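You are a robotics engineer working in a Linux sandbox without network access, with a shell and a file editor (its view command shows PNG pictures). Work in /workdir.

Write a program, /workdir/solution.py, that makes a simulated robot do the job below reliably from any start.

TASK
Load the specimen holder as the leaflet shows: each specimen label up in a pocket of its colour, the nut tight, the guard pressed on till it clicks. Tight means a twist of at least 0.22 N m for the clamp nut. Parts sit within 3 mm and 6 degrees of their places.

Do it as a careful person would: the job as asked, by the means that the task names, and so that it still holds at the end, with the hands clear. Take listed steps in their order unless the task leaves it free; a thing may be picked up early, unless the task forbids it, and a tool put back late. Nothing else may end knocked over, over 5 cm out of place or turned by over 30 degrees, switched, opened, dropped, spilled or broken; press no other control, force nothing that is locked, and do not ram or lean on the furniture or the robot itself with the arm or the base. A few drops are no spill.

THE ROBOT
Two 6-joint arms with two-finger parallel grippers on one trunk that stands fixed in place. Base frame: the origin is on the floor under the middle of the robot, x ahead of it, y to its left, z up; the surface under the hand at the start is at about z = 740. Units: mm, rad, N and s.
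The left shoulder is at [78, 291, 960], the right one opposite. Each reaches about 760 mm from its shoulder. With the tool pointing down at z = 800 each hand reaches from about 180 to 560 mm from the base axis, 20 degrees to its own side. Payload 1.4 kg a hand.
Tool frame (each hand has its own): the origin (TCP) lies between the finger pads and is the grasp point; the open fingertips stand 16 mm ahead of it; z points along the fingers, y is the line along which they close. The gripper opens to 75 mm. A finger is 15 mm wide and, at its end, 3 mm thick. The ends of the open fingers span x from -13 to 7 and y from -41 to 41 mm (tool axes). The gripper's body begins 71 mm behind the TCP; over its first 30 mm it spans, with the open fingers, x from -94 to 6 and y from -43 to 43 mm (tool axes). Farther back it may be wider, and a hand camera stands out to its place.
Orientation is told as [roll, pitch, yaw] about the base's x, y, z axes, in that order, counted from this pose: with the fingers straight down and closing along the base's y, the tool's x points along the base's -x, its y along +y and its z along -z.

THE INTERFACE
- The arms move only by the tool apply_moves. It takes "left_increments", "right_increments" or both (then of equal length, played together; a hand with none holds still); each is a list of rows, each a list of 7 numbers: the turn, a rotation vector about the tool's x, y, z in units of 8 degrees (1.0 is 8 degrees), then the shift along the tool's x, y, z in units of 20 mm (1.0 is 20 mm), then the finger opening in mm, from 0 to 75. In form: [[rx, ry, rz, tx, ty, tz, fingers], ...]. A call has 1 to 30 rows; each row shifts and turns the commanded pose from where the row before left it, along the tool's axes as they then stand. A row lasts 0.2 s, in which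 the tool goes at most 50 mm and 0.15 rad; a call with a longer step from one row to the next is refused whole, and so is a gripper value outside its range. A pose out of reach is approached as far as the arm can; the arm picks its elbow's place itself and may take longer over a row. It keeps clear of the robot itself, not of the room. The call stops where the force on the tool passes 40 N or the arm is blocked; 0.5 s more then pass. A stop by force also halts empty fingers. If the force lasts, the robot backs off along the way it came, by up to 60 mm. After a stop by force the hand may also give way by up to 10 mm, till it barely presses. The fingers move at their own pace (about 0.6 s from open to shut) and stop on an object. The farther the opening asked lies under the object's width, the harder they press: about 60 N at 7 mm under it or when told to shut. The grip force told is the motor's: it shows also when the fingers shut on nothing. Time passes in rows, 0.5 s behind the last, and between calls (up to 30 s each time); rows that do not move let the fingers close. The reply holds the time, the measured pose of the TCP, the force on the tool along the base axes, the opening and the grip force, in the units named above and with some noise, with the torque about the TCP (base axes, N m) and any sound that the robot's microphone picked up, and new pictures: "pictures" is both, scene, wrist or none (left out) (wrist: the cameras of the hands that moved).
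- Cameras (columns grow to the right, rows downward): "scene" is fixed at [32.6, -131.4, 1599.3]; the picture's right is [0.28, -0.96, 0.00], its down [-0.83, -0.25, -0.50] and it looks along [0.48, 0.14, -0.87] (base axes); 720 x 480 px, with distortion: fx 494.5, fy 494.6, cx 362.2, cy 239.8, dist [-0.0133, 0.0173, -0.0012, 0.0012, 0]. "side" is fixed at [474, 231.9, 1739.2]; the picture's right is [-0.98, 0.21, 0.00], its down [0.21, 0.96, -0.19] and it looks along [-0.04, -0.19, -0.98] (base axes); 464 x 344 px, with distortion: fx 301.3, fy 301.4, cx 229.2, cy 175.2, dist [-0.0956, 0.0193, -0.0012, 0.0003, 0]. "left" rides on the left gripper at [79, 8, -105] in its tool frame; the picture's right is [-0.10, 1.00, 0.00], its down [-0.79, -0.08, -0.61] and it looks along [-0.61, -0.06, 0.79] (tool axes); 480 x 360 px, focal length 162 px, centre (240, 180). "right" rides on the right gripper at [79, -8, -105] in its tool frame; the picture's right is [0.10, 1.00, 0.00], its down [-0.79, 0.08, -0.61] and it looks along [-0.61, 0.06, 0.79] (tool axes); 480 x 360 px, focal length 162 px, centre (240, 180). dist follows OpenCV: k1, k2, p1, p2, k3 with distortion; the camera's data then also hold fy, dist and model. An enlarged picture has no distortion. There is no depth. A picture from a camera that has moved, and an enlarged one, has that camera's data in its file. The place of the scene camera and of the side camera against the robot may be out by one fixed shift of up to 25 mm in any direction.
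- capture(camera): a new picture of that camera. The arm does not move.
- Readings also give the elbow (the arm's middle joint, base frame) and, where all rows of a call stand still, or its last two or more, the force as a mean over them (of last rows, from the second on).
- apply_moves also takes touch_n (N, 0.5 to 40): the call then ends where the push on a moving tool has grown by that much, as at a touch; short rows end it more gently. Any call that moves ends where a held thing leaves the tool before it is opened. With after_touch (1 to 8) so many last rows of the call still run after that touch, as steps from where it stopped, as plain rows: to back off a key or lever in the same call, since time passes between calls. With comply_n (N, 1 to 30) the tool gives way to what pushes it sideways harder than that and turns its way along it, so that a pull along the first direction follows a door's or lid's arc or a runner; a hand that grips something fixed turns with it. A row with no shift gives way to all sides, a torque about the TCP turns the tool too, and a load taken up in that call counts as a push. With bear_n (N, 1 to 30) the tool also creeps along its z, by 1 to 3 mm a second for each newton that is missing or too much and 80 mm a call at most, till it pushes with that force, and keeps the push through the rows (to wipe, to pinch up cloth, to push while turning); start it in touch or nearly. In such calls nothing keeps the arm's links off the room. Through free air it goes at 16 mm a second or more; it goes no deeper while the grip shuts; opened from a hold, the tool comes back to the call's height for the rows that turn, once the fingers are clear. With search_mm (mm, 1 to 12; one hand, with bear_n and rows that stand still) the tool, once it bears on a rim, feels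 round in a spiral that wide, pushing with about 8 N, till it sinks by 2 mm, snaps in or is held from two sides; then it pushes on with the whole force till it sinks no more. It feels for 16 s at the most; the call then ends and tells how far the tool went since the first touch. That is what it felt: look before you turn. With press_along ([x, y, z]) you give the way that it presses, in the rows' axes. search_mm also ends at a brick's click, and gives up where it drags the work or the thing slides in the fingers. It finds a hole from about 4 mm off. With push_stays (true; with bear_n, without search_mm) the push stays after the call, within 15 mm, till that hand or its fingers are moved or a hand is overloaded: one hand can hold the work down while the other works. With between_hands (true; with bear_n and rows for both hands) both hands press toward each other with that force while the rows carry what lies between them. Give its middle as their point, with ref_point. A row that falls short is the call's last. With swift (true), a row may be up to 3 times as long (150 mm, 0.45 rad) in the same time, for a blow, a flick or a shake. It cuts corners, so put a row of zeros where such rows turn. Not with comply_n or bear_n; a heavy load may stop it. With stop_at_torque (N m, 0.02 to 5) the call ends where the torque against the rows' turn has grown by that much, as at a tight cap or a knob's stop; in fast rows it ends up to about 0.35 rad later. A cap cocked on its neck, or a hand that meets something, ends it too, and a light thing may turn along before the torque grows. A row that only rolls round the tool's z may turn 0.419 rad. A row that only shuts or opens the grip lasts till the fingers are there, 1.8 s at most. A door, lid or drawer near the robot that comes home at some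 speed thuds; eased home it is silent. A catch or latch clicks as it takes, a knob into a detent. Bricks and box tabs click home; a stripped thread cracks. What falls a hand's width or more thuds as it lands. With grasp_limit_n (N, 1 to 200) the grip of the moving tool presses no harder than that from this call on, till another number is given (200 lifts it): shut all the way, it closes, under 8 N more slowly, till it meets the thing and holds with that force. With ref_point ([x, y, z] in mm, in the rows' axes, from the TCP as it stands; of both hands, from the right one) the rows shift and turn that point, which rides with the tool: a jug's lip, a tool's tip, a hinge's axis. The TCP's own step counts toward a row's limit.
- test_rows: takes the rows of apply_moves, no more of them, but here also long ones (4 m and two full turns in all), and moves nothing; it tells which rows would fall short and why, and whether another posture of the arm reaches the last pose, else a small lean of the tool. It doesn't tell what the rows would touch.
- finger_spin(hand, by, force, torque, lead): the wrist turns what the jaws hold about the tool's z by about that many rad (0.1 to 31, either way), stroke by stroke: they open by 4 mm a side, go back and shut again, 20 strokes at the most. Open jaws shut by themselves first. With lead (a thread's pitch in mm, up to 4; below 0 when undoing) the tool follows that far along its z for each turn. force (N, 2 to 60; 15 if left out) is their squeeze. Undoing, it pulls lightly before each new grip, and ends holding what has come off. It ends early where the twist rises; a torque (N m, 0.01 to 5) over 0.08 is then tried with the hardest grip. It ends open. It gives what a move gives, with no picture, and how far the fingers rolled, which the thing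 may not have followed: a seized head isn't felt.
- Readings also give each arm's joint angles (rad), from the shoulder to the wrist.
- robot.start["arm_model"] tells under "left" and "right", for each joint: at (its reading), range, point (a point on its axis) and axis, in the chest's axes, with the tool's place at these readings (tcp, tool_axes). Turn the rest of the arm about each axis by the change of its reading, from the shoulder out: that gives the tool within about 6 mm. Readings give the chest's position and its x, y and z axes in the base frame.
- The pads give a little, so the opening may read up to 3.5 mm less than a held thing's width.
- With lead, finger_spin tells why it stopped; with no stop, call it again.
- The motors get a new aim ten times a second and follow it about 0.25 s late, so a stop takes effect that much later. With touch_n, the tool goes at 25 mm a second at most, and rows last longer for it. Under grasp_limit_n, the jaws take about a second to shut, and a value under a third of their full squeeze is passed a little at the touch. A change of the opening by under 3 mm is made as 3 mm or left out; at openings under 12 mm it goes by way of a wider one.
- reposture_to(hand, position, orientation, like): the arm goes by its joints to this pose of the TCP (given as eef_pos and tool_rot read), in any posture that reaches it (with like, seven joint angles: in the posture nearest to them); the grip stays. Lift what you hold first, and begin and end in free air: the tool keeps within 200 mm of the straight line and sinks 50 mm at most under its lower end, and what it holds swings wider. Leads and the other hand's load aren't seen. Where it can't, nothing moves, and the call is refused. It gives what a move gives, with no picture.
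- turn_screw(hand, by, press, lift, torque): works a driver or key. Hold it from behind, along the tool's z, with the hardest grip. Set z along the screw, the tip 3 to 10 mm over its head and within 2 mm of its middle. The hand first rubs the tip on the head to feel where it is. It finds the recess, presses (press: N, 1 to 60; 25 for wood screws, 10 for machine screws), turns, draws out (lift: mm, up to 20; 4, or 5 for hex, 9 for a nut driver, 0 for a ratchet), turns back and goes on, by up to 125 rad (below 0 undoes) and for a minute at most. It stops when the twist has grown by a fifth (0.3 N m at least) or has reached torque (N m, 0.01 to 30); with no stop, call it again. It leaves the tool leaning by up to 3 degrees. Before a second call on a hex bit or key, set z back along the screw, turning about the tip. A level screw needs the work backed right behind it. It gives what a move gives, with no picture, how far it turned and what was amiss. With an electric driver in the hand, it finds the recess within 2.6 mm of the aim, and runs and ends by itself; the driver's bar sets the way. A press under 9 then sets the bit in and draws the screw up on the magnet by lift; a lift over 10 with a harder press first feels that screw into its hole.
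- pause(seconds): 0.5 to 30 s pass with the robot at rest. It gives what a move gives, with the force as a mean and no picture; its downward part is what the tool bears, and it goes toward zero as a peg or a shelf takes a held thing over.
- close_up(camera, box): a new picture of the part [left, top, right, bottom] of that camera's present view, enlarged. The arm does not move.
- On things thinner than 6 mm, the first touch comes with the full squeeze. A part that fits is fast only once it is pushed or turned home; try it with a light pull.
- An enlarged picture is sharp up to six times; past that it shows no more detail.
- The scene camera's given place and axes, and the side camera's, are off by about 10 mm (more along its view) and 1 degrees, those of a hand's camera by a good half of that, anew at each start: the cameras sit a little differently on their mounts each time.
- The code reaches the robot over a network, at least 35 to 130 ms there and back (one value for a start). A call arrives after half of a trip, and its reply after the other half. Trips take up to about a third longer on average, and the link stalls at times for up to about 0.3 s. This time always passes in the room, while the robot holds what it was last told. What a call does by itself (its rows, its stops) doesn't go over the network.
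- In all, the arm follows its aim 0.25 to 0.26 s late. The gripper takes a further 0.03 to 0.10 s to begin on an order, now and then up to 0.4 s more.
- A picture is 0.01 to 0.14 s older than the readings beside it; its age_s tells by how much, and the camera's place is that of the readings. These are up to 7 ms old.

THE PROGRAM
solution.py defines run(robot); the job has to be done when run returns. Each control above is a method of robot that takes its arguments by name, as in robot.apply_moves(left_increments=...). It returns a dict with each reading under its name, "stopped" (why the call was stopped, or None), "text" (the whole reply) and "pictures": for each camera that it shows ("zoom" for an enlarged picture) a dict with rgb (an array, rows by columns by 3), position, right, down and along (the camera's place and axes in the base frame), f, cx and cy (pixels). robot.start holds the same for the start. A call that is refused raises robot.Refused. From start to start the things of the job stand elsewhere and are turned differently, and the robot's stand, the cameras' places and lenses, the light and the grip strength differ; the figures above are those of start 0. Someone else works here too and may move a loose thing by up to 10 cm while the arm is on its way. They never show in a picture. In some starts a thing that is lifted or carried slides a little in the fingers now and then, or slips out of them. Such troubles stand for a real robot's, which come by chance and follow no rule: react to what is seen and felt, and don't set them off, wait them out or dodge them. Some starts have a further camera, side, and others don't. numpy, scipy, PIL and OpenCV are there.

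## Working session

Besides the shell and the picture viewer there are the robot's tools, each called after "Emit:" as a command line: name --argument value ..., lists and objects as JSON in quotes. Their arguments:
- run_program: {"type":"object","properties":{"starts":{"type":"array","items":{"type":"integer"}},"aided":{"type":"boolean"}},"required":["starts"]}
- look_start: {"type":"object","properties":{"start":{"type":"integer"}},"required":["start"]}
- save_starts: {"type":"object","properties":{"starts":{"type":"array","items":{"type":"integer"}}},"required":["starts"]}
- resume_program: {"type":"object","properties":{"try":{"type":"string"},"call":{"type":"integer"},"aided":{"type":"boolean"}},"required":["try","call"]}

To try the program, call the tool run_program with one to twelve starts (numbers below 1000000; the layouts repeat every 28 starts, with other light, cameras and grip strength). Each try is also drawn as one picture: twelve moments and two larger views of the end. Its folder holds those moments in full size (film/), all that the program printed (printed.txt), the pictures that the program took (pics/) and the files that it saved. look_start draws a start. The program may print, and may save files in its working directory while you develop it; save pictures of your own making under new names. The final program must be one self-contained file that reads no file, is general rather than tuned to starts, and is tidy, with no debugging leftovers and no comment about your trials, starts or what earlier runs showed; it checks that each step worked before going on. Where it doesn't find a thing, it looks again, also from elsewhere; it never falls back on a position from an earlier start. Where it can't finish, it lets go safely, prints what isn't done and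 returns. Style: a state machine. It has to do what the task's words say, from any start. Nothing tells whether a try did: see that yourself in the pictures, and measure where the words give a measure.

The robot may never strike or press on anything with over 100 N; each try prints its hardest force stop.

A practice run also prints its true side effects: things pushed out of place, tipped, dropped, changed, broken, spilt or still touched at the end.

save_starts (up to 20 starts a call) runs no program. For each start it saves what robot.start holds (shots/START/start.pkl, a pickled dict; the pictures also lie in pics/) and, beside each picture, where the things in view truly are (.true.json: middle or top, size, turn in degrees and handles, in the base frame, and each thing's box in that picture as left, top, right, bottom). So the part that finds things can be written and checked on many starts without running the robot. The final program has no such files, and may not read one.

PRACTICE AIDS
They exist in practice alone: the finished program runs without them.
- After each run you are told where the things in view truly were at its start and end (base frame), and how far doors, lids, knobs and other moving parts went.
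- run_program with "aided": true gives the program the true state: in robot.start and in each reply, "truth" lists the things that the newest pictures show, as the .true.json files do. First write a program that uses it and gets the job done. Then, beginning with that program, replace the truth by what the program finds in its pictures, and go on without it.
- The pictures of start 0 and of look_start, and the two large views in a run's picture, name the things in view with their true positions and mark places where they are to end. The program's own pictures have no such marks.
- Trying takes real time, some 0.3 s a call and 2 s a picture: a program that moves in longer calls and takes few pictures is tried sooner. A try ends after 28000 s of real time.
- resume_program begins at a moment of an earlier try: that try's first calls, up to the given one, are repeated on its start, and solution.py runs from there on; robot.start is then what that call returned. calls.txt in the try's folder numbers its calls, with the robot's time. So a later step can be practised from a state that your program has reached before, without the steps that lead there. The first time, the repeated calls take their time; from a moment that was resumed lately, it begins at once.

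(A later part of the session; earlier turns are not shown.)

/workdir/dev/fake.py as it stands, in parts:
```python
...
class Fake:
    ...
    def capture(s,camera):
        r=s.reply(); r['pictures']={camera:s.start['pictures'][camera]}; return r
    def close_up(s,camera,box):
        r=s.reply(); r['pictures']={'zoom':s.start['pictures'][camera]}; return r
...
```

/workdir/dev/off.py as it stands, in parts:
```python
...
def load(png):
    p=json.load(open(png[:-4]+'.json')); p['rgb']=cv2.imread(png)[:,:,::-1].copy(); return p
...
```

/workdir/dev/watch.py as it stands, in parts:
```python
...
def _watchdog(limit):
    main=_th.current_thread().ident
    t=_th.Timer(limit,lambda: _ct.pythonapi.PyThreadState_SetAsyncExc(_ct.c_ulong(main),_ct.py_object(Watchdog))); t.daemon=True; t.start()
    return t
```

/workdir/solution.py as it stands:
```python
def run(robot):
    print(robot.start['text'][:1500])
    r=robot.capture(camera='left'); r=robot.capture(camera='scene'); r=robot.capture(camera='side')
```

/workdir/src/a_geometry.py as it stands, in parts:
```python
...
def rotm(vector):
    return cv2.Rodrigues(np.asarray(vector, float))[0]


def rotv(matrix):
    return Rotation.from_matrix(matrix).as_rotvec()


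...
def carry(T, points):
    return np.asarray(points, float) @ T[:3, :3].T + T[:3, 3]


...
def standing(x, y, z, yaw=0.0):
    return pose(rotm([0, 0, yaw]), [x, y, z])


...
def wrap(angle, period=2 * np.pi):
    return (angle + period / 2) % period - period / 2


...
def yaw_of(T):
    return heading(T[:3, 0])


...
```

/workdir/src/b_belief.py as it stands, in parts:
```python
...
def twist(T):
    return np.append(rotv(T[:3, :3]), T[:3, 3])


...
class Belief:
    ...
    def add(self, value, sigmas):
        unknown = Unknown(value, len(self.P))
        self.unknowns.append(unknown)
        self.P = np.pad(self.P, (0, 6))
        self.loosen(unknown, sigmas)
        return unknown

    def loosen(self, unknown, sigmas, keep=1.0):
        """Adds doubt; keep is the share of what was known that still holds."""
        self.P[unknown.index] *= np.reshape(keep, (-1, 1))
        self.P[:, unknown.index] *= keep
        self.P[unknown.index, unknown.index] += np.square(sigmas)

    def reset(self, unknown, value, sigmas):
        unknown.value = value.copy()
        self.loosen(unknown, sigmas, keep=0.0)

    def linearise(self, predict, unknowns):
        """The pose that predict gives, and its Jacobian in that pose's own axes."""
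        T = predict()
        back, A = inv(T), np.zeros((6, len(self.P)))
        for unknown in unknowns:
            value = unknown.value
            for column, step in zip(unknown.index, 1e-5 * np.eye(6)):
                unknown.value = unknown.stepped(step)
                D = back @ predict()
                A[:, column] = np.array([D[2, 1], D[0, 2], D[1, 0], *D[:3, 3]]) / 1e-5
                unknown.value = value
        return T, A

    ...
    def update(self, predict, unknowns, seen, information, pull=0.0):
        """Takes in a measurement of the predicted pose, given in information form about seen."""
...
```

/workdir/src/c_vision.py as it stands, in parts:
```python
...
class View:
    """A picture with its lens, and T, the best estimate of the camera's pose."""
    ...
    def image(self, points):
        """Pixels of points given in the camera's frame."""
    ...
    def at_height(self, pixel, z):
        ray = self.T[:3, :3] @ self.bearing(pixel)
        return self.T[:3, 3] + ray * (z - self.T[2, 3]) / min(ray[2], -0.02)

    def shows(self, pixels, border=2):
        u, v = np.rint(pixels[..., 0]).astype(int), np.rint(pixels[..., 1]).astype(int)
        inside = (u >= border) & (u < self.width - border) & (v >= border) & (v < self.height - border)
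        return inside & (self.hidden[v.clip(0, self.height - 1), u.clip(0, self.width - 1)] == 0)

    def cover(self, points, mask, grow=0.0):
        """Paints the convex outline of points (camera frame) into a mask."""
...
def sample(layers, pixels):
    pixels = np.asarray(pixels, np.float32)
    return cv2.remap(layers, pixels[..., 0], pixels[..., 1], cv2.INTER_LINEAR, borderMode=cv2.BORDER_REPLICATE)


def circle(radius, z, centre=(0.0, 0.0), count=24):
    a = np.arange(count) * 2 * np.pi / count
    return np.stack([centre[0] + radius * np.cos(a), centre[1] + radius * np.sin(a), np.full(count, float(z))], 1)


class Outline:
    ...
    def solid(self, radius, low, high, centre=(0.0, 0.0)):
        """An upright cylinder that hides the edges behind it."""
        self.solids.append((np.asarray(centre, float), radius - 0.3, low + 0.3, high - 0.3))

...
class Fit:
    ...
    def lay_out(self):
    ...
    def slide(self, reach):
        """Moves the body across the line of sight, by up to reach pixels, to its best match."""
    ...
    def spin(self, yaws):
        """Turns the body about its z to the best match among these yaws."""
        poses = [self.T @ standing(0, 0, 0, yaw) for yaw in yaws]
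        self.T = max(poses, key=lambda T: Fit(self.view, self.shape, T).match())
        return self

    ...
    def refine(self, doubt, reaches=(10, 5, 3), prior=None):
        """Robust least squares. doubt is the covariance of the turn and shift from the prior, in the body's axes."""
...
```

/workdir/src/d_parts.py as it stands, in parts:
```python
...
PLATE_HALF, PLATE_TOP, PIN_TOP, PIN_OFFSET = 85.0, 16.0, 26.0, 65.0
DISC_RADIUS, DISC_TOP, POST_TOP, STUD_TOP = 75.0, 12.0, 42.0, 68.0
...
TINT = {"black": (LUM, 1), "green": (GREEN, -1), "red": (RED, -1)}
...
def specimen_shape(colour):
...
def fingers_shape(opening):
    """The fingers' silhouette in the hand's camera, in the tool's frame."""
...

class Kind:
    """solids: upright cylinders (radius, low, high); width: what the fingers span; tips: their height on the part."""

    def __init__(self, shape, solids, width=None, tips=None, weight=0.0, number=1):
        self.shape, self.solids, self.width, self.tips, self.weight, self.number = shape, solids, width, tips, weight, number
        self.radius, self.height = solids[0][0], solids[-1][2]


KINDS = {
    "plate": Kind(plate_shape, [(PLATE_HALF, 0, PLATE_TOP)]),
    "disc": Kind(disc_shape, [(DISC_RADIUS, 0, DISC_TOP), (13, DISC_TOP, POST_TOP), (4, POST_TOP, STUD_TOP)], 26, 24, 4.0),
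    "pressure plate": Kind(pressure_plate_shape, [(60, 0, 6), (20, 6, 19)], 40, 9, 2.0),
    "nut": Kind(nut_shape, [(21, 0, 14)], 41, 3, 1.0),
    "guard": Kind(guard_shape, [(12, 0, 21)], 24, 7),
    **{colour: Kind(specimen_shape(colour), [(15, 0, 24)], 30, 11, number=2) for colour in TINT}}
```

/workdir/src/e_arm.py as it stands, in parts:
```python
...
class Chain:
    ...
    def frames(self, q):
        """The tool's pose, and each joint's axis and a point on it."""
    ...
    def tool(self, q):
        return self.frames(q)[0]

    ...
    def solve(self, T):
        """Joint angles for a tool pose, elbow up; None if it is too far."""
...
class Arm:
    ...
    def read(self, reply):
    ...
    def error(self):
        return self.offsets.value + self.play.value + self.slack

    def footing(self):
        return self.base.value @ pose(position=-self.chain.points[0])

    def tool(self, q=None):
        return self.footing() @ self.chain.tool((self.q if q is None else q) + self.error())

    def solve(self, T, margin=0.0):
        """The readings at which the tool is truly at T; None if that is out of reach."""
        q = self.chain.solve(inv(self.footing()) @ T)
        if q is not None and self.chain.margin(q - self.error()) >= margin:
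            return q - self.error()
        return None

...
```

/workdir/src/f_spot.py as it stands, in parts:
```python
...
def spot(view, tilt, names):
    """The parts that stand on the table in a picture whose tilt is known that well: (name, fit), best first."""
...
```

View /tmp/m1.png

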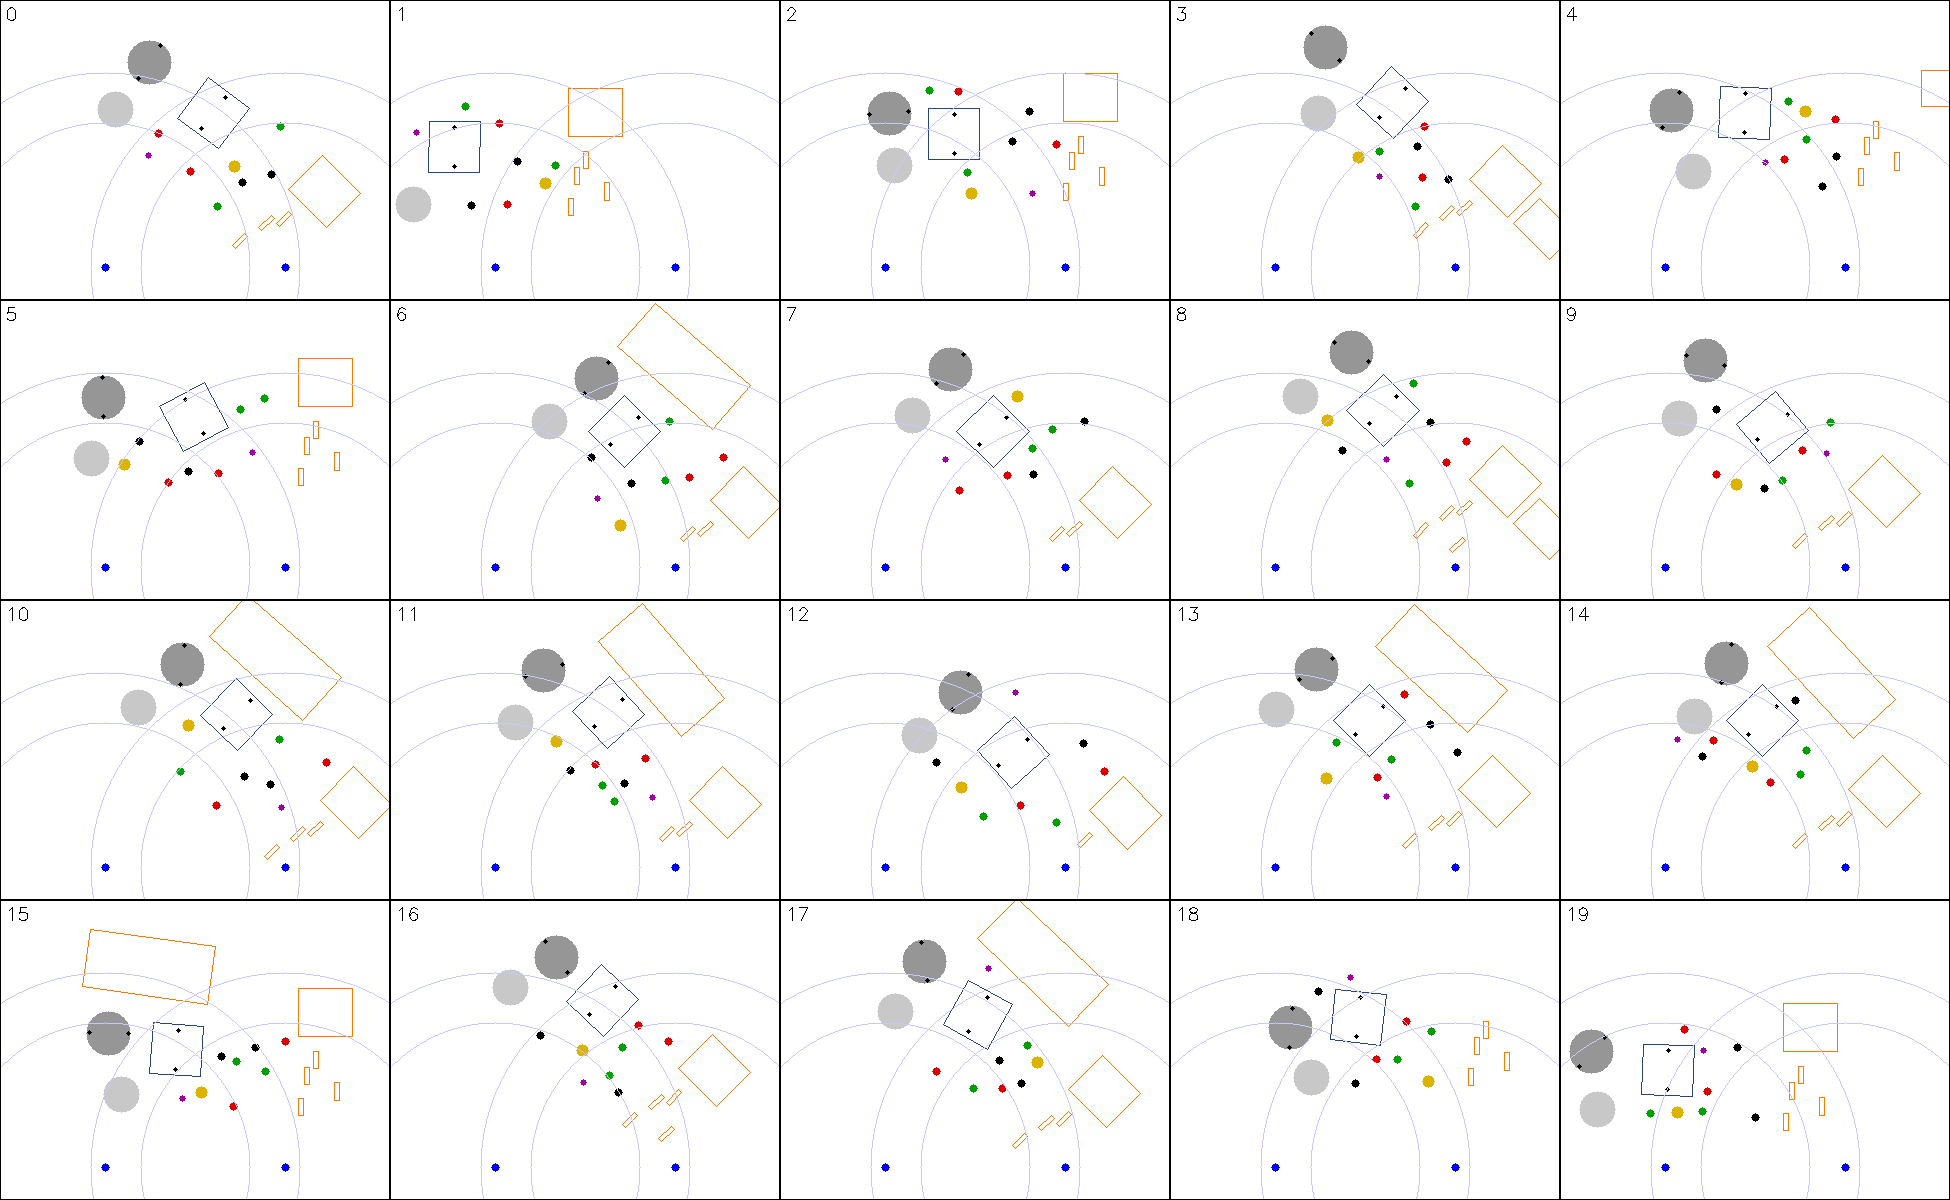

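```bash
cd /workdir && ls runs/009_start0/pics runs/007_start0/pics | tr '\n' ' '; python - <<'E'
exec(open('/workdir/dev/off.py').read())
for f in sorted(glob.glob('/workdir/runs/00[5-9]_start0/pics/*zoom*.png'))[:40:3]:
    p=load(f); print(f[14:],p['rgb'].shape,{k:v for k,v in p.items() if k in('f','cx','cy','box','age_s')})
s=pickle.load(open('/workdir/shots/0/start.pkl','rb')); print(s.keys()); print({k:v for k,v in s['pictures']['left'].items() if k!='rgb'}); print(s['arm_model']['left']['range'])
E
grep -h close_up runs/009_start0/calls.txt runs/007_start0/calls.txt | head; df -h /workdir | tail -1
```

```text
runs/007_start0/pics: 000_left.json 000_left.png 000_right.json 000_right.png 000_scene.json 000_scene.png 000_side.json 000_side.png 004_right.json 004_right.png 005_zoom.json 005_zoom.png 007_right.json 007_right.png 008_zoom.json 008_zoom.png 011_right.json 011_right.png 012_zoom.json 012_zoom.png 014_right.json 014_right.png 015_zoom.json 015_zoom.png 017_right.json 017_right.png 018_zoom.json 018_zoom.png 022_zoom.json 022_zoom.png 023_zoom.json 023_zoom.png 026_zoom.json 026_zoom.png 027_zoom.json 027_zoom.png 031_right.json 031_right.png 032_zoom.json 032_zoom.png 034_right.json 034_right.png 035_zoom.json 035_zoom.png 038_right.json 038_right.png 039_zoom.json 039_zoom.png 041_right.json 041_right.png 042_zoom.json 042_zoom.png 045_right.json 045_right.png 046_zoom.json 046_zoom.png 048_right.json 048_right.png 049_zoom.json 049_zoom.png 053_left.json 053_left.png 054_zoom.json 054_zoom.png 057_left.json 057_left.png 058_zoom.json 058_zoom.png 061_left.json 061_left.png 062_zoom.json 062_zoom.png 064_left.json 064_left.png 065_zoom.json 065_zoom.png 068_left.json 068_left.png 069_zoom.json 069_zoom.png 071_left.json 071_left.png 072_zoom.json 072_zoom.png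 075_zoom.json 075_zoom.png 076_zoom.json 076_zoom.png 077_zoom.json 077_zoom.png 078_zoom.json 078_zoom.png 079_zoom.json 079_zoom.png 080_zoom.json 080_zoom.png 081_zoom.json 081_zoom.png 082_zoom.json 082_zoom.png 083_zoom.json 083_zoom.png 084_zoom.json 084_zoom.png 085_zoom.json 085_zoom.png 086_zoom.json 086_zoom.png  runs/009_start0/pics: 000_left.json 000_left.png 000_right.json 000_right.png 000_scene.json 000_scene.png 000_side.json 000_side.png 002_zoom.json 002_zoom.png 004_zoom.json 004_zoom.png 084_zoom.json 084_zoom.png 086_zoom.json 086_zoom.png 090_zoom.json 090_zoom.png 007_start0/pics/005_zoom.png (360, 480, 3) {'f': 484.5, 'cx': 240.0, 'cy': 210.0, 'age_s': 0.019}
007_start0/pics/015_zoom.png (360, 480, 3) {'f': 484.5, 'cx': 240.0, 'cy': 210.0, 'age_s': 0.049}
007_start0/pics/023_zoom.png (348, 464, 3) {'f': 1007.3, 'cx': 37.9, 'cy': -12.9, 'age_s': 0.094}
007_start0/pics/032_zoom.png (360, 480, 3) {'f': 922.9, 'cx': 260.0, 'cy': 308.6, 'age_s': 0.023}
007_start0/pics/042_zoom.png (360, 480, 3) {'f': 969.0, 'cx': 270.0, 'cy': 330.0, 'age_s': 0.023}
007_start0/pics/054_zoom.png (360, 480, 3) {'f': 969.0, 'cx': 252.0, 'cy': 378.0, 'age_s': 0.022}
007_start0/pics/065_zoom.png (360, 480, 3) {'f': 469.8, 'cx': 215.3, 'cy': 102.9, 'age_s': 0.034}
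007_start0/pics/075_zoom.png (482, 720, 3) {'f': 2964.0, 'cx': 547.5, 'cy': 917.1, 'age_s': 0.051}
007_start0/pics/078_zoom.png (348, 464, 3) {'f': 1380.9, 'cx': 451.3, 'cy': 269.9, 'age_s': 0.035}
007_start0/pics/081_zoom.png (482, 720, 3) {'f': 2966.0, 'cx': 31.1, 'cy': -156.6, 'age_s': 0.093}
007_start0/pics/084_zoom.png (482, 720, 3) {'f': 2966.0, 'cx': -526.1, 'cy': 1145.0, 'age_s': 0.086}
009_start0/pics/002_zoom.png (360, 480, 3) {'f': 387.6, 'cx': 240.0, 'cy': 180.0, 'age_s': 0.03}
009_start0/pics/086_zoom.png (348, 464, 3) {'f': 888.0, 'cx': 294.0, 'cy': 428.0, 'age_s': 0.063}
dict_keys(['stopped', 'text', 't', 'left_eef_pos', 'left_tool_rot', 'left_ft_force', 'left_wrist_torque', 'left_opening', 'left_grip_force', 'left_joint angles', 'left_elbow', 'right_eef_pos', 'right_tool_rot', 'right_ft_force', 'right_wrist_torque', 'right_opening', 'right_grip_force', 'right_joint angles', 'right_elbow', 'chest position', 'chest axes', 'pictures', 'arm_model'])
{'position': array([ 217.9,  162.3, 1082.3]), 'right': array([ 0.11,  0.99, -0.02]), 'down': array([ 0.78, -0.07,  0.62]), 'along': array([ 0.61, -0.08, -0.78]), 'f': 161.5, 'cx': 240.0, 'cy': 180.0, 'age_s': 0.029}
[[-2.58309, 3.01942], [-1.53589, 2.05949], [0.0, 0.0], [0.03491, 3.05433], [-1.53589, 1.53589], [0.03491, 3.10669], [-2.05949, 2.05949]]
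2 0.9 s close_up
4 1.7 s close_up
66 111.3 s close_up
68 115.6 s close_up
71 123.5 s close_up
5 3.1 s close_up
8 4.8 s close_up
11 6.6 s close_up
14 8.3 s close_up
17 10.1 s close_up
/dev/vda        252G  1.7G   80G   3% /
```

```bash
cd /workdir && python - <<'E'
import re
p='src/b_belief.py'; s=open(p).read()
s=s.replace('''    def reset(self, unknown, value, sigmas):
        unknown.value = value.copy()
        self.loosen(unknown, sigmas, keep=0.0)
''','''    def redefine(self, unknown, predict, unknowns, sigmas):
        """Makes an unknown what predict gives, with the doubt that goes with that and some more."""
        unknown.value, A = self.linearise(predict, unknowns)
        self.P[unknown.index] = A @ self.P
        self.P[:, unknown.index] = self.P @ A.T
        self.loosen(unknown, sigmas)
''')
s=s.replace("        for unknown in unknowns:\n            value = unknown.value","        for unknown in dict.fromkeys(unknowns):\n            value = unknown.value")
open(p,'w').write(s)
p='src/d_parts.py'; s=open(p).read()
i=s.index('class Kind:')
s=s[:i]+'''class Kind:
    """solids: upright cylinders (radius, low, high); grips: (width, height of the fingertips) of each way to hold it;
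    period: the turn after which it looks the same, 0 if it is round."""

    def __init__(self, shape, solids, grips=(), period=0.0, weight=0.0, number=1):
        self.shape, self.solids, self.grips = shape, solids, grips
        self.period, self.weight, self.number = period, weight, number
        self.radius, self.height = solids[0][0], solids[-1][2]


KINDS = {
    "plate": Kind(plate_outline, [(PLATE_HALF, 0, PLATE_TOP)], period=np.pi / 2),
    "disc": Kind(disc_shape, [(DISC_RADIUS, 0, DISC_TOP), (13, DISC_TOP, POST_TOP), (4, POST_TOP, STUD_TOP)],
                 [(26, 22), (8, 53)], period=np.pi, weight=4.0),
    "pressure plate": Kind(pressure_plate_shape, [(60, 0, 6), (20, 6, 19)], [(40, 8)], weight=2.0),
    "nut": Kind(nut_shape, [(21, 0, 14)], [(41, 2.5)], weight=1.0),
    "guard": Kind(guard_shape, [(12, 0, 21)], [(24, 6)]),
    **{colour: Kind(specimen_shape(colour), [(15, 0, 24)], [(30, 12.5)], number=2) for colour in TINT}}


'''
open(p,'w').write(s)
E
cat > src/g_world.py <<'E'
# ----------------------------------------------------------------------------
# What is known of the room, and how pictures add to it
# ----------------------------------------------------------------------------

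ON_TABLE = np.array([0.002, 0.002, 0.3, 60.0, 60.0, 0.3])
NUDGE = np.array([0.06, 0.06, 0.08, 5.0, 5.0, 4.0])


def box(xs, ys, zs):
    return np.array([[x, y, z] for x in xs for y in ys for z in zs], float)


def hand_pieces(opening):
    """The gripper and its camera as convex pieces, in the tool's frame."""
    g = opening / 2
    sections = [box((back, front), (g, g + thick), (z,))
                for z, back, front, thick in ((16, -4, 7, 3), (-6, -24, 7, 9), (-40, -56, 6, 28), (-71, -95, 6, 42))]
    fingers = [np.vstack(pair) * [1, way, 1] for pair in zip(sections, sections[1:]) for way in (-1, 1)]
    return fingers + [box((-94, 6), (-43, 43), (-101, -71)), box((-80, -8), (-36, 36), (-190, -101)),
                      box((66, 92), (-22, 22), (-119, -93))]


def link_pieces(arm):
    joints = carry(arm.footing(), arm.chain.frames(arm.q + arm.error())[2])
    corners = 38 * box(*[(-1, 1)] * 3)
    return [np.vstack([a + corners, b + corners]) for a, b in zip(joints[:4], joints[1:5])]


class Camera:
    def __init__(self, name, start, belief, arm=None):
        self.name, self.arm, self.lens = name, arm, View(start["pictures"][name])
        if arm:
            self.mount = belief.add(inv(arm.told) @ self.lens.told, [0.012] * 3 + [5.0] * 3)
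        else:
            self.mount = belief.add(self.lens.told, [0.018] * 3 + [18.0, 18.0, 25.0])
        self.unknowns = [self.mount] + (arm.unknowns if arm else [])
        self.white = None

    def pose(self):
        return self.arm.tool() @ self.mount.value if self.arm else self.mount.value

    def frame(self, points):
        """The box of the camera's picture that just holds these points."""
        size = np.array([self.lens.width, self.lens.height])
        pixels = self.lens.image(carry(inv(self.pose()), points)).clip(0, size)
        half = size / 2 * np.clip((np.ptp(pixels, axis=0) / size).max(), 1 / 5, 1)
        middle = np.clip((pixels.min(0) + pixels.max(0)) / 2, half, size - half)
        return [int(round(v)) for v in (*(middle - half), *(middle + half))]


class Part:
    """place is the part's pose in the base frame or, while an arm holds it, in that arm's tool frame."""

    def __init__(self, name, place):
        self.name, self.kind, self.place = name, KINDS[name], place
        self.holder, self.seat, self.sightings = None, None, 0.0

    def pose(self):
        return self.holder.tool() @ self.place.value if self.holder else self.place.value

    def unknowns(self):
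        return [self.place] + (self.holder.unknowns if self.holder else [])

    def hull(self, margin=0.0):
        radius = self.kind.radius * (1.4 if self.name == "plate" else 1.0) + margin
        return carry(self.pose(), np.vstack([circle(radius, -margin, count=12), circle(radius, self.kind.solids[0][2], count=12),
                                             circle(1.0, self.kind.height + margin, count=1)]))


class World:
    def __init__(self, robot):
        self.robot, self.belief = robot, Belief()
        self.arms = {hand: Arm(robot, hand, self.belief) for hand in ("left", "right")}
        self.cameras = {name: Camera(name, robot.start, self.belief, self.arms.get(name))
                        for name in ("scene", "side", "left", "right") if name in robot.start["pictures"]}
        self.parts, self.pin_votes = [], np.zeros(2)

    def all(self, name):
        """The parts of a kind: those in hand or in place, and then the ones seen most often."""
        parts = [part for part in self.parts if part.name == name]
        return sorted(parts, key=lambda p: (not p.holder, p.seat is None, -p.sightings))[:KINDS[name].number]

    def one(self, name):
        return next(iter(self.all(name)), None)

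    def known(self):
        return [part for name in KINDS for part in self.all(name)]

    def missing(self):
        return [name for name, kind in KINDS.items() if len(self.all(name)) < kind.number]

    def look(self, camera, points=None):
        """A new picture, enlarged on these points if they are given, with the robot masked in it."""
        if points is None:
            view = View(self.robot.capture(camera=camera.name)["pictures"][camera.name], camera.white)
            camera.white = view.white
        else:
            view = View(self.robot.close_up(camera=camera.name, box=camera.frame(points))["pictures"]["zoom"], camera.white)
        view.camera = camera
        return self.masked(view)

    def masked(self, view):
        view.T, view.hidden[:] = view.camera.pose(), 0
        for arm in self.arms.values():
            own = arm is view.camera.arm
            for piece in [carry(arm.tool(), piece) for piece in hand_pieces(arm.opening)] + ([] if own else link_pieces(arm)):
                points = carry(inv(view.T), piece)
                if points[:, 2].min() > 20:
                    view.cover(points, view.hidden, 0.006 * view.f[0] + 1)
        return view

    def take(self, view, predict, unknowns, fit, size, period=2 * np.pi, trial=False):
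        """Feeds a fit to the filter, allowing for the errors of the model; or only tells how unlikely it is."""
        T, doubt = self.belief.doubt(predict, unknowns)
        yaw = yaw_of(inv(fit.T) @ T)
        D = standing(0, 0, 0, yaw - wrap(yaw, period) if period else yaw)
        seen, M = fit.T @ D, np.kron(np.eye(2), D[:3, :3])
        eye = inv(seen)[:3, 3]
        pixels, across = view.f[0] * size / norm(eye), 0.15 + 0.3 * norm(eye) / view.f[0]
        floor = np.diag([0.004 + 0.4 / pixels] * 2 + [0.003 + 0.3 / pixels if period else 10.0] + [across] * 3) ** 2
        floor[3:, 3:] += np.outer(eye, eye) * (0.002 + 0.3 / pixels) ** 2
        soften = np.linalg.inv(np.eye(6) + M.T @ fit.info @ M @ floor)
        information, pull = soften @ M.T @ fit.info @ M, soften @ M.T @ fit.pull
        if trial:
            miss = twist(inv(seen) @ T)
            return miss @ np.linalg.solve(np.eye(6) + information @ doubt, information @ miss)
        self.belief.update(predict, unknowns, seen, information, pull)
        view.T = view.camera.pose()

    def take_part(self, view, part, fit, trial=False):
        return self.take(view, lambda: inv(view.camera.pose()) @ part.pose(), view.camera.unknowns + part.unknowns(),
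                         fit, part.kind.radius, part.kind.period, trial)

    def calibrate(self, arm):
        """Finds where the hand's camera sits from the fingers that it shows."""
        camera = self.cameras[arm.hand]
        view = self.look(camera, carry(arm.tool(), box((-40, 10), (-62, 62), (-30, 30))))
        view.hidden[:] = 0
        T, doubt = self.belief.doubt(lambda: inv(camera.mount.value), [camera.mount])
        spread = np.sqrt(np.trace(doubt[3:, 3:])) * view.f[0] / norm(T[:3, 3])
        fit = Fit(view, fingers_shape(arm.opening), T).slide(1.6 * spread + 3).refine(doubt * 2, (0.4 * spread + 4, 8, 5, 3), T)
        if fit.support > 0.7:
            self.take(view, lambda: inv(camera.mount.value), [camera.mount], fit, 40.0)
        return fit.support > 0.7

    def outline_of(self, part):
        """The part's shape, less what the parts around it hide."""
        back = inv(part.pose())
        others = [(carry(back, other.pose()[:3, 3]), other.kind.solids) for other in self.known() if other is not part]

        def shape(o):
            part.kind.shape(o)
            for centre, solids in others:
                for radius, low, high in solids if norm(centre) < 220 else ():
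                    o.solid(radius, centre[2] + low, centre[2] + high, centre[:2])
        return shape

    def measure(self, view, part, support=0.65):
        """Fits a part where it should be or, failing that, a little way off. Tells whether it was found."""
        T, doubt = self.belief.doubt(lambda: inv(view.camera.pose()) @ part.pose(), view.camera.unknowns + part.unknowns())
        nudge = NUDGE * ([0.03, 0.03, 1, 1, 1, 0.1] if part.holder is None and part.seat is None else 1)
        fits = []
        for extra in (0.1 * nudge, nudge):
            wide = 1.5 * doubt + np.diag(extra) ** 2
            scale = view.f[0] / norm(T[:3, 3])
            spread = scale * np.sqrt(np.linalg.eigvalsh(wide[3:, 3:])[-1])
            fit = Fit(view, self.outline_of(part), T)
            if T[2, 3] < 40 or len(fit.lay_out()[0]) < 10:
                return False
            fit.slide(2.5 * spread + 2)
            if part.name == "nut":
                fit.spin(rad(np.arange(-9, 12, 3.75)))
                T = T @ standing(0, 0, 0, yaw_of(inv(T) @ fit.T))
            fits.append(fit.refine(wide, (min(0.5 * spread, 10) + 3, 4, 3), T))
            if fit.support > 0.85:
                break
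        fit = max(fits, key=lambda f: f.support + 0.1 * (f is fits[0]))
        if fit.support < support or fit.count < 20:
            return False
        if self.take_part(view, part, fit, trial=True) > 30:
            self.belief.loosen(part.place, nudge)
        self.take_part(view, part, fit)
        self.note(view, part, fit)
        return True

    def note(self, view, part, fit):
        part.sightings += fit.support
        if part.name == "plate":
            self.count_pins(view, inv(view.T) @ part.pose())

    def count_pins(self, view, T):
        """Votes for the two sides of the plate that show a bright dot with dark all round it."""
        for k in range(4):
            centre = PIN_OFFSET * rotm([0, 0, k * np.pi / 2])[:2, 0]
            dot, ring = (view.image(carry(T, circle(radius, PIN_TOP - 1, centre, 12))) for radius in (1.5, 11.0))
            if view.shows(dot).all():
                level = view.maps[..., LUM].copy()
                self.pin_votes[k % 2] += max(0.0, sample(level, dot[None]).max() - np.percentile(sample(level, ring[None]), 80) - 0.05)

    def search(self, view, names=tuple(KINDS)):
        """Looks a picture over for parts that stand on the table, and matches them with the known ones."""
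        for _ in range(2):
            doubt = self.belief.doubt(view.camera.pose, view.camera.unknowns)[1]
            tilt, before = np.sqrt(np.linalg.eigvalsh(doubt[:3, :3])[-1]) + 0.003, view.T
            found, waiting = spot(view, tilt, names), [part for part in self.parts if part.holder is None]
            if tilt < 0.03:
                break
            self.match(view, [sighting for sighting in found if sighting[0] != "guard"], list(waiting))
            if norm(rotv(before[:3, :3].T @ view.T[:3, :3])) < 0.02:
                break
        for name, fit in self.match(view, found, waiting):
            x, y, z = (view.T @ fit.T)[:3, 3]
            x, y = view.at_height(view.image(fit.T[:3, 3]), TABLE)[:2]
            if all(norm(other.pose()[:2, 3] - (x, y)) > other.kind.radius + 5 for other in self.known()
                   if other.sightings > 1.5 or other.kind.radius > KINDS[name].radius):
                part = Part(name, self.belief.add(standing(x, y, TABLE, yaw_of(view.T @ fit.T)), ON_TABLE))
                self.parts.append(part)
                self.take_part(view, part, fit)
                self.note(view, part, fit)

    def match(self, view, found, parts):
        """Takes in the sightings that agree with known parts, the surest first, and returns the others."""
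        found = list(found)
        for _ in range(len(found)):
            cost = np.array([[min(self.take_part(view, part, fit, trial=True), 40) if part.name == name else 40
                              for part in parts] for name, fit in found]).reshape(len(found), len(parts))
            pairs = [(i, j) for i, j in zip(*linear_sum_assignment(cost)) if cost[i, j] < 40]
            if not pairs:
                break
            i, j = min(pairs, key=lambda pair: cost[pair] + 15 * parts[pair[1]].kind.number - parts[pair[1]].kind.radius / 5)
            part, fit = parts.pop(j), found.pop(i)[1]
            self.take_part(view, part, fit)
            self.note(view, part, fit)
        return found


E
cat > dev/hooks.py <<'E'
# development only: recording, overlays, truth comparison
import pickle as _pk, os as _os, traceback as _tb
np.set_printoptions(precision=1, suppress=True, linewidth=200)
_NAME={'loading plate':'plate','holder disc':'disc','black specimen':'black','green specimen':'green','red specimen':'red','pressure plate':'pressure plate','clamp nut':'nut','thread guard':'guard'}
class Recorder:
    def __init__(s,robot):
        s.robot,s.start,s.Refused,s.log,s.n,s.truth,s.t=robot,robot.start,robot.Refused,[],0,[],0
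        s.keep('start',{},robot.start)
    def keep(s,name,k,r):
        c=dict(r); c['pictures']={n:dict(p,rgb=cv2.imencode('.png',np.asarray(p['rgb'],np.uint8))[1]) for n,p in (r.get('pictures') or {}).items()}
        s.log.append((name,k,c)); s.t=r.get('t',s.t)
        if r.get('truth'): s.truth=r['truth']
        if name!='start':
            for key in ('sound','heard','sounds'):
                if r.get(key): print(f'  [{s.n}] {key}:',r[key])
            if r.get('stopped'): print(f'  [{s.n}] stopped:',r['stopped'])
    def __getattr__(s,name):
        def call(**k):
            s.n+=1; r=getattr(s.robot,name)(**k); s.keep(name,k,r); return r
        return call
    def save(s):
        _pk.dump(s.log,open('rec.pkl','wb'))
_D={'fits':[],'view':None,'n':0,'robot':None,'save':True}
def _flush():
    v=_D['view']
    if v is not None and _D['save']:
        k=1.5 if v.width<600 else 1.0
        im=np.ascontiguousarray((255*(v.rgb[:,:,::-1]/255.)**0.7).astype(np.uint8))
        cs=cv2.findContours(v.hidden.copy(),cv2.RETR_LIST,cv2.CHAIN_APPROX_NONE)[0]; cv2.drawContours(im,cs,-1,(255,120,0),1)
        im=cv2.resize(im,None,fx=k,fy=k,interpolation=cv2.INTER_CUBIC)
        for f,took in _D['fits']:
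            if not hasattr(f,'rows') or f.count<10: continue
            uv=v.image(carry(f.T,f.rows[:,:3]))
            for p,ok in zip(uv,f.found):
                cv2.circle(im,tuple(np.rint(((p.clip(-999,1999)+0.5)*k-0.5)*8).astype(int)),9,((255,255,0) if ok else (255,0,255)) if took else ((0,200,255) if ok else (0,0,255)),-1,cv2.LINE_AA,3)
        if v.camera.arm: im=np.ascontiguousarray(im[::-1,::-1])
        cv2.putText(im,f"{_D['n']} {v.camera.name}",(4,16),0,0.55,(0,255,255),2)
        cv2.imwrite(f"o{_D['n']:03d}.jpg",im,[cv2.IMWRITE_JPEG_QUALITY,88])
    _D['view'],_D['fits']=None,[]
def _wrap(cls,name):
    def deco(f):
        old=getattr(cls,name); setattr(cls,name,lambda self,*a,**k: f(old,self,*a,**k))
    return deco
@_wrap(World,'look')
def _(old,self,*a,**k):
    _flush(); v=old(self,*a,**k); _D['view'],_D['n']=v,self.robot.n; return v
@_wrap(World,'take')
def _(old,self,view,predict,unknowns,fit,size,period=2*np.pi,trial=False):
    if not trial: _D['fits'].append((fit,True)); _D['took']=fit
    r=old(self,view,predict,unknowns,fit,size,period,trial)
    if trial: _D['chi']=r
    return r
@_wrap(Fit,'refine')
def _(old,self,*a,**k):
    _D['last']=self; return old(self,*a,**k)
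@_wrap(World,'measure')
def _(old,self,view,part,*a,**k):
    T0=inv(view.camera.pose())@part.pose(); _D['last']=None; ok=old(self,view,part,*a,**k); f=_D['took'] if ok else _D['last']
    if not ok and f is not None: _D['fits'].append((f,False))
    d=view.T[:3,:3]@((inv(view.camera.pose())@part.pose())[:3,3]-T0[:3,3])
    print(f"  [{_D['n']}] {part.name}{'(held)' if part.holder else ''}: "+(f"sup {f.support:.2f} n {f.count} " if f is not None else '')+(f"chi {_D['chi']:.0f} moved {d}" if ok else 'NOT FOUND'))
    return ok
@_wrap(World,'calibrate')
def _(old,self,arm):
    m=self.cameras[arm.hand].mount; p=m.value.copy(); ok=old(self,arm)
    if not ok: _D['fits'].append((_D['last'],False))
    print(f"  [{_D['n']}] fingers {arm.hand} sup {_D['last'].support:.2f} mount {m.value[:3,3]} turn {np.degrees(rotv(p[:3,:3].T@m.value[:3,:3]))}")
    return ok
def report(world):
    best=world.known()
    for p in world.parts:
        T=p.pose(); print(f"PART {p.name} {T[:3,3]} yaw {np.degrees(yaw_of(T)):.1f} seen {p.sightings:.1f}{'' if p in best else ' (spare)'}")
    print('pins',world.pin_votes.round(2).tolist(),'missing',world.missing())
def dev_run(robot,main,limit=1500):
    dog=_watchdog(limit); r=_D['robot']=Recorder(robot); t0=time.process_time()
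    try: main(r)
    except BaseException: print(_tb.format_exc()[-1500:])
    finally:
        dog.cancel(); _flush(); r.save(); print(f'calls {r.n} t {r.t:.0f} cpu {time.process_time()-t0:.0f}')
E
cat > dev/replay.py <<'E'
# python dev/replay.py RUN [solution]: replays a recorded try through solution.py; overlays go to /tmp/rp
import pickle,sys,os,cv2,shutil
class Replay:
    class Refused(Exception): pass
    def __init__(s,run):
        s.log=pickle.load(open(f'/workdir/runs/{run}/rec.pkl','rb')); s.i=0; s.start=s.open(s.log[0][2])
    def open(s,r): return dict(r,pictures={n:dict(p,rgb=cv2.imdecode(p['rgb'],1)) for n,p in r['pictures'].items()})
    def __getattr__(s,name):
        def call(**k):
            s.i+=1
            if s.i>=len(s.log) or s.log[s.i][0]!=name: raise SystemExit(f'replay diverged at call {s.i}: {name}')
            return s.open(s.log[s.i][2])
        return call
if __name__=='__main__':
    shutil.rmtree('/tmp/rp',ignore_errors=True); os.makedirs('/tmp/rp'); os.chdir('/tmp/rp'); g={}
    f=sys.argv[2] if len(sys.argv)>2 else '/workdir/solution.py'
    exec(compile(open(f).read(),f,'exec'),g); g['run'](Replay(sys.argv[1]))
E
grep -il "click\|sound\|thud" runs/*/printed.txt runs/*/calls.txt | head
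```

```text
(no output)
```

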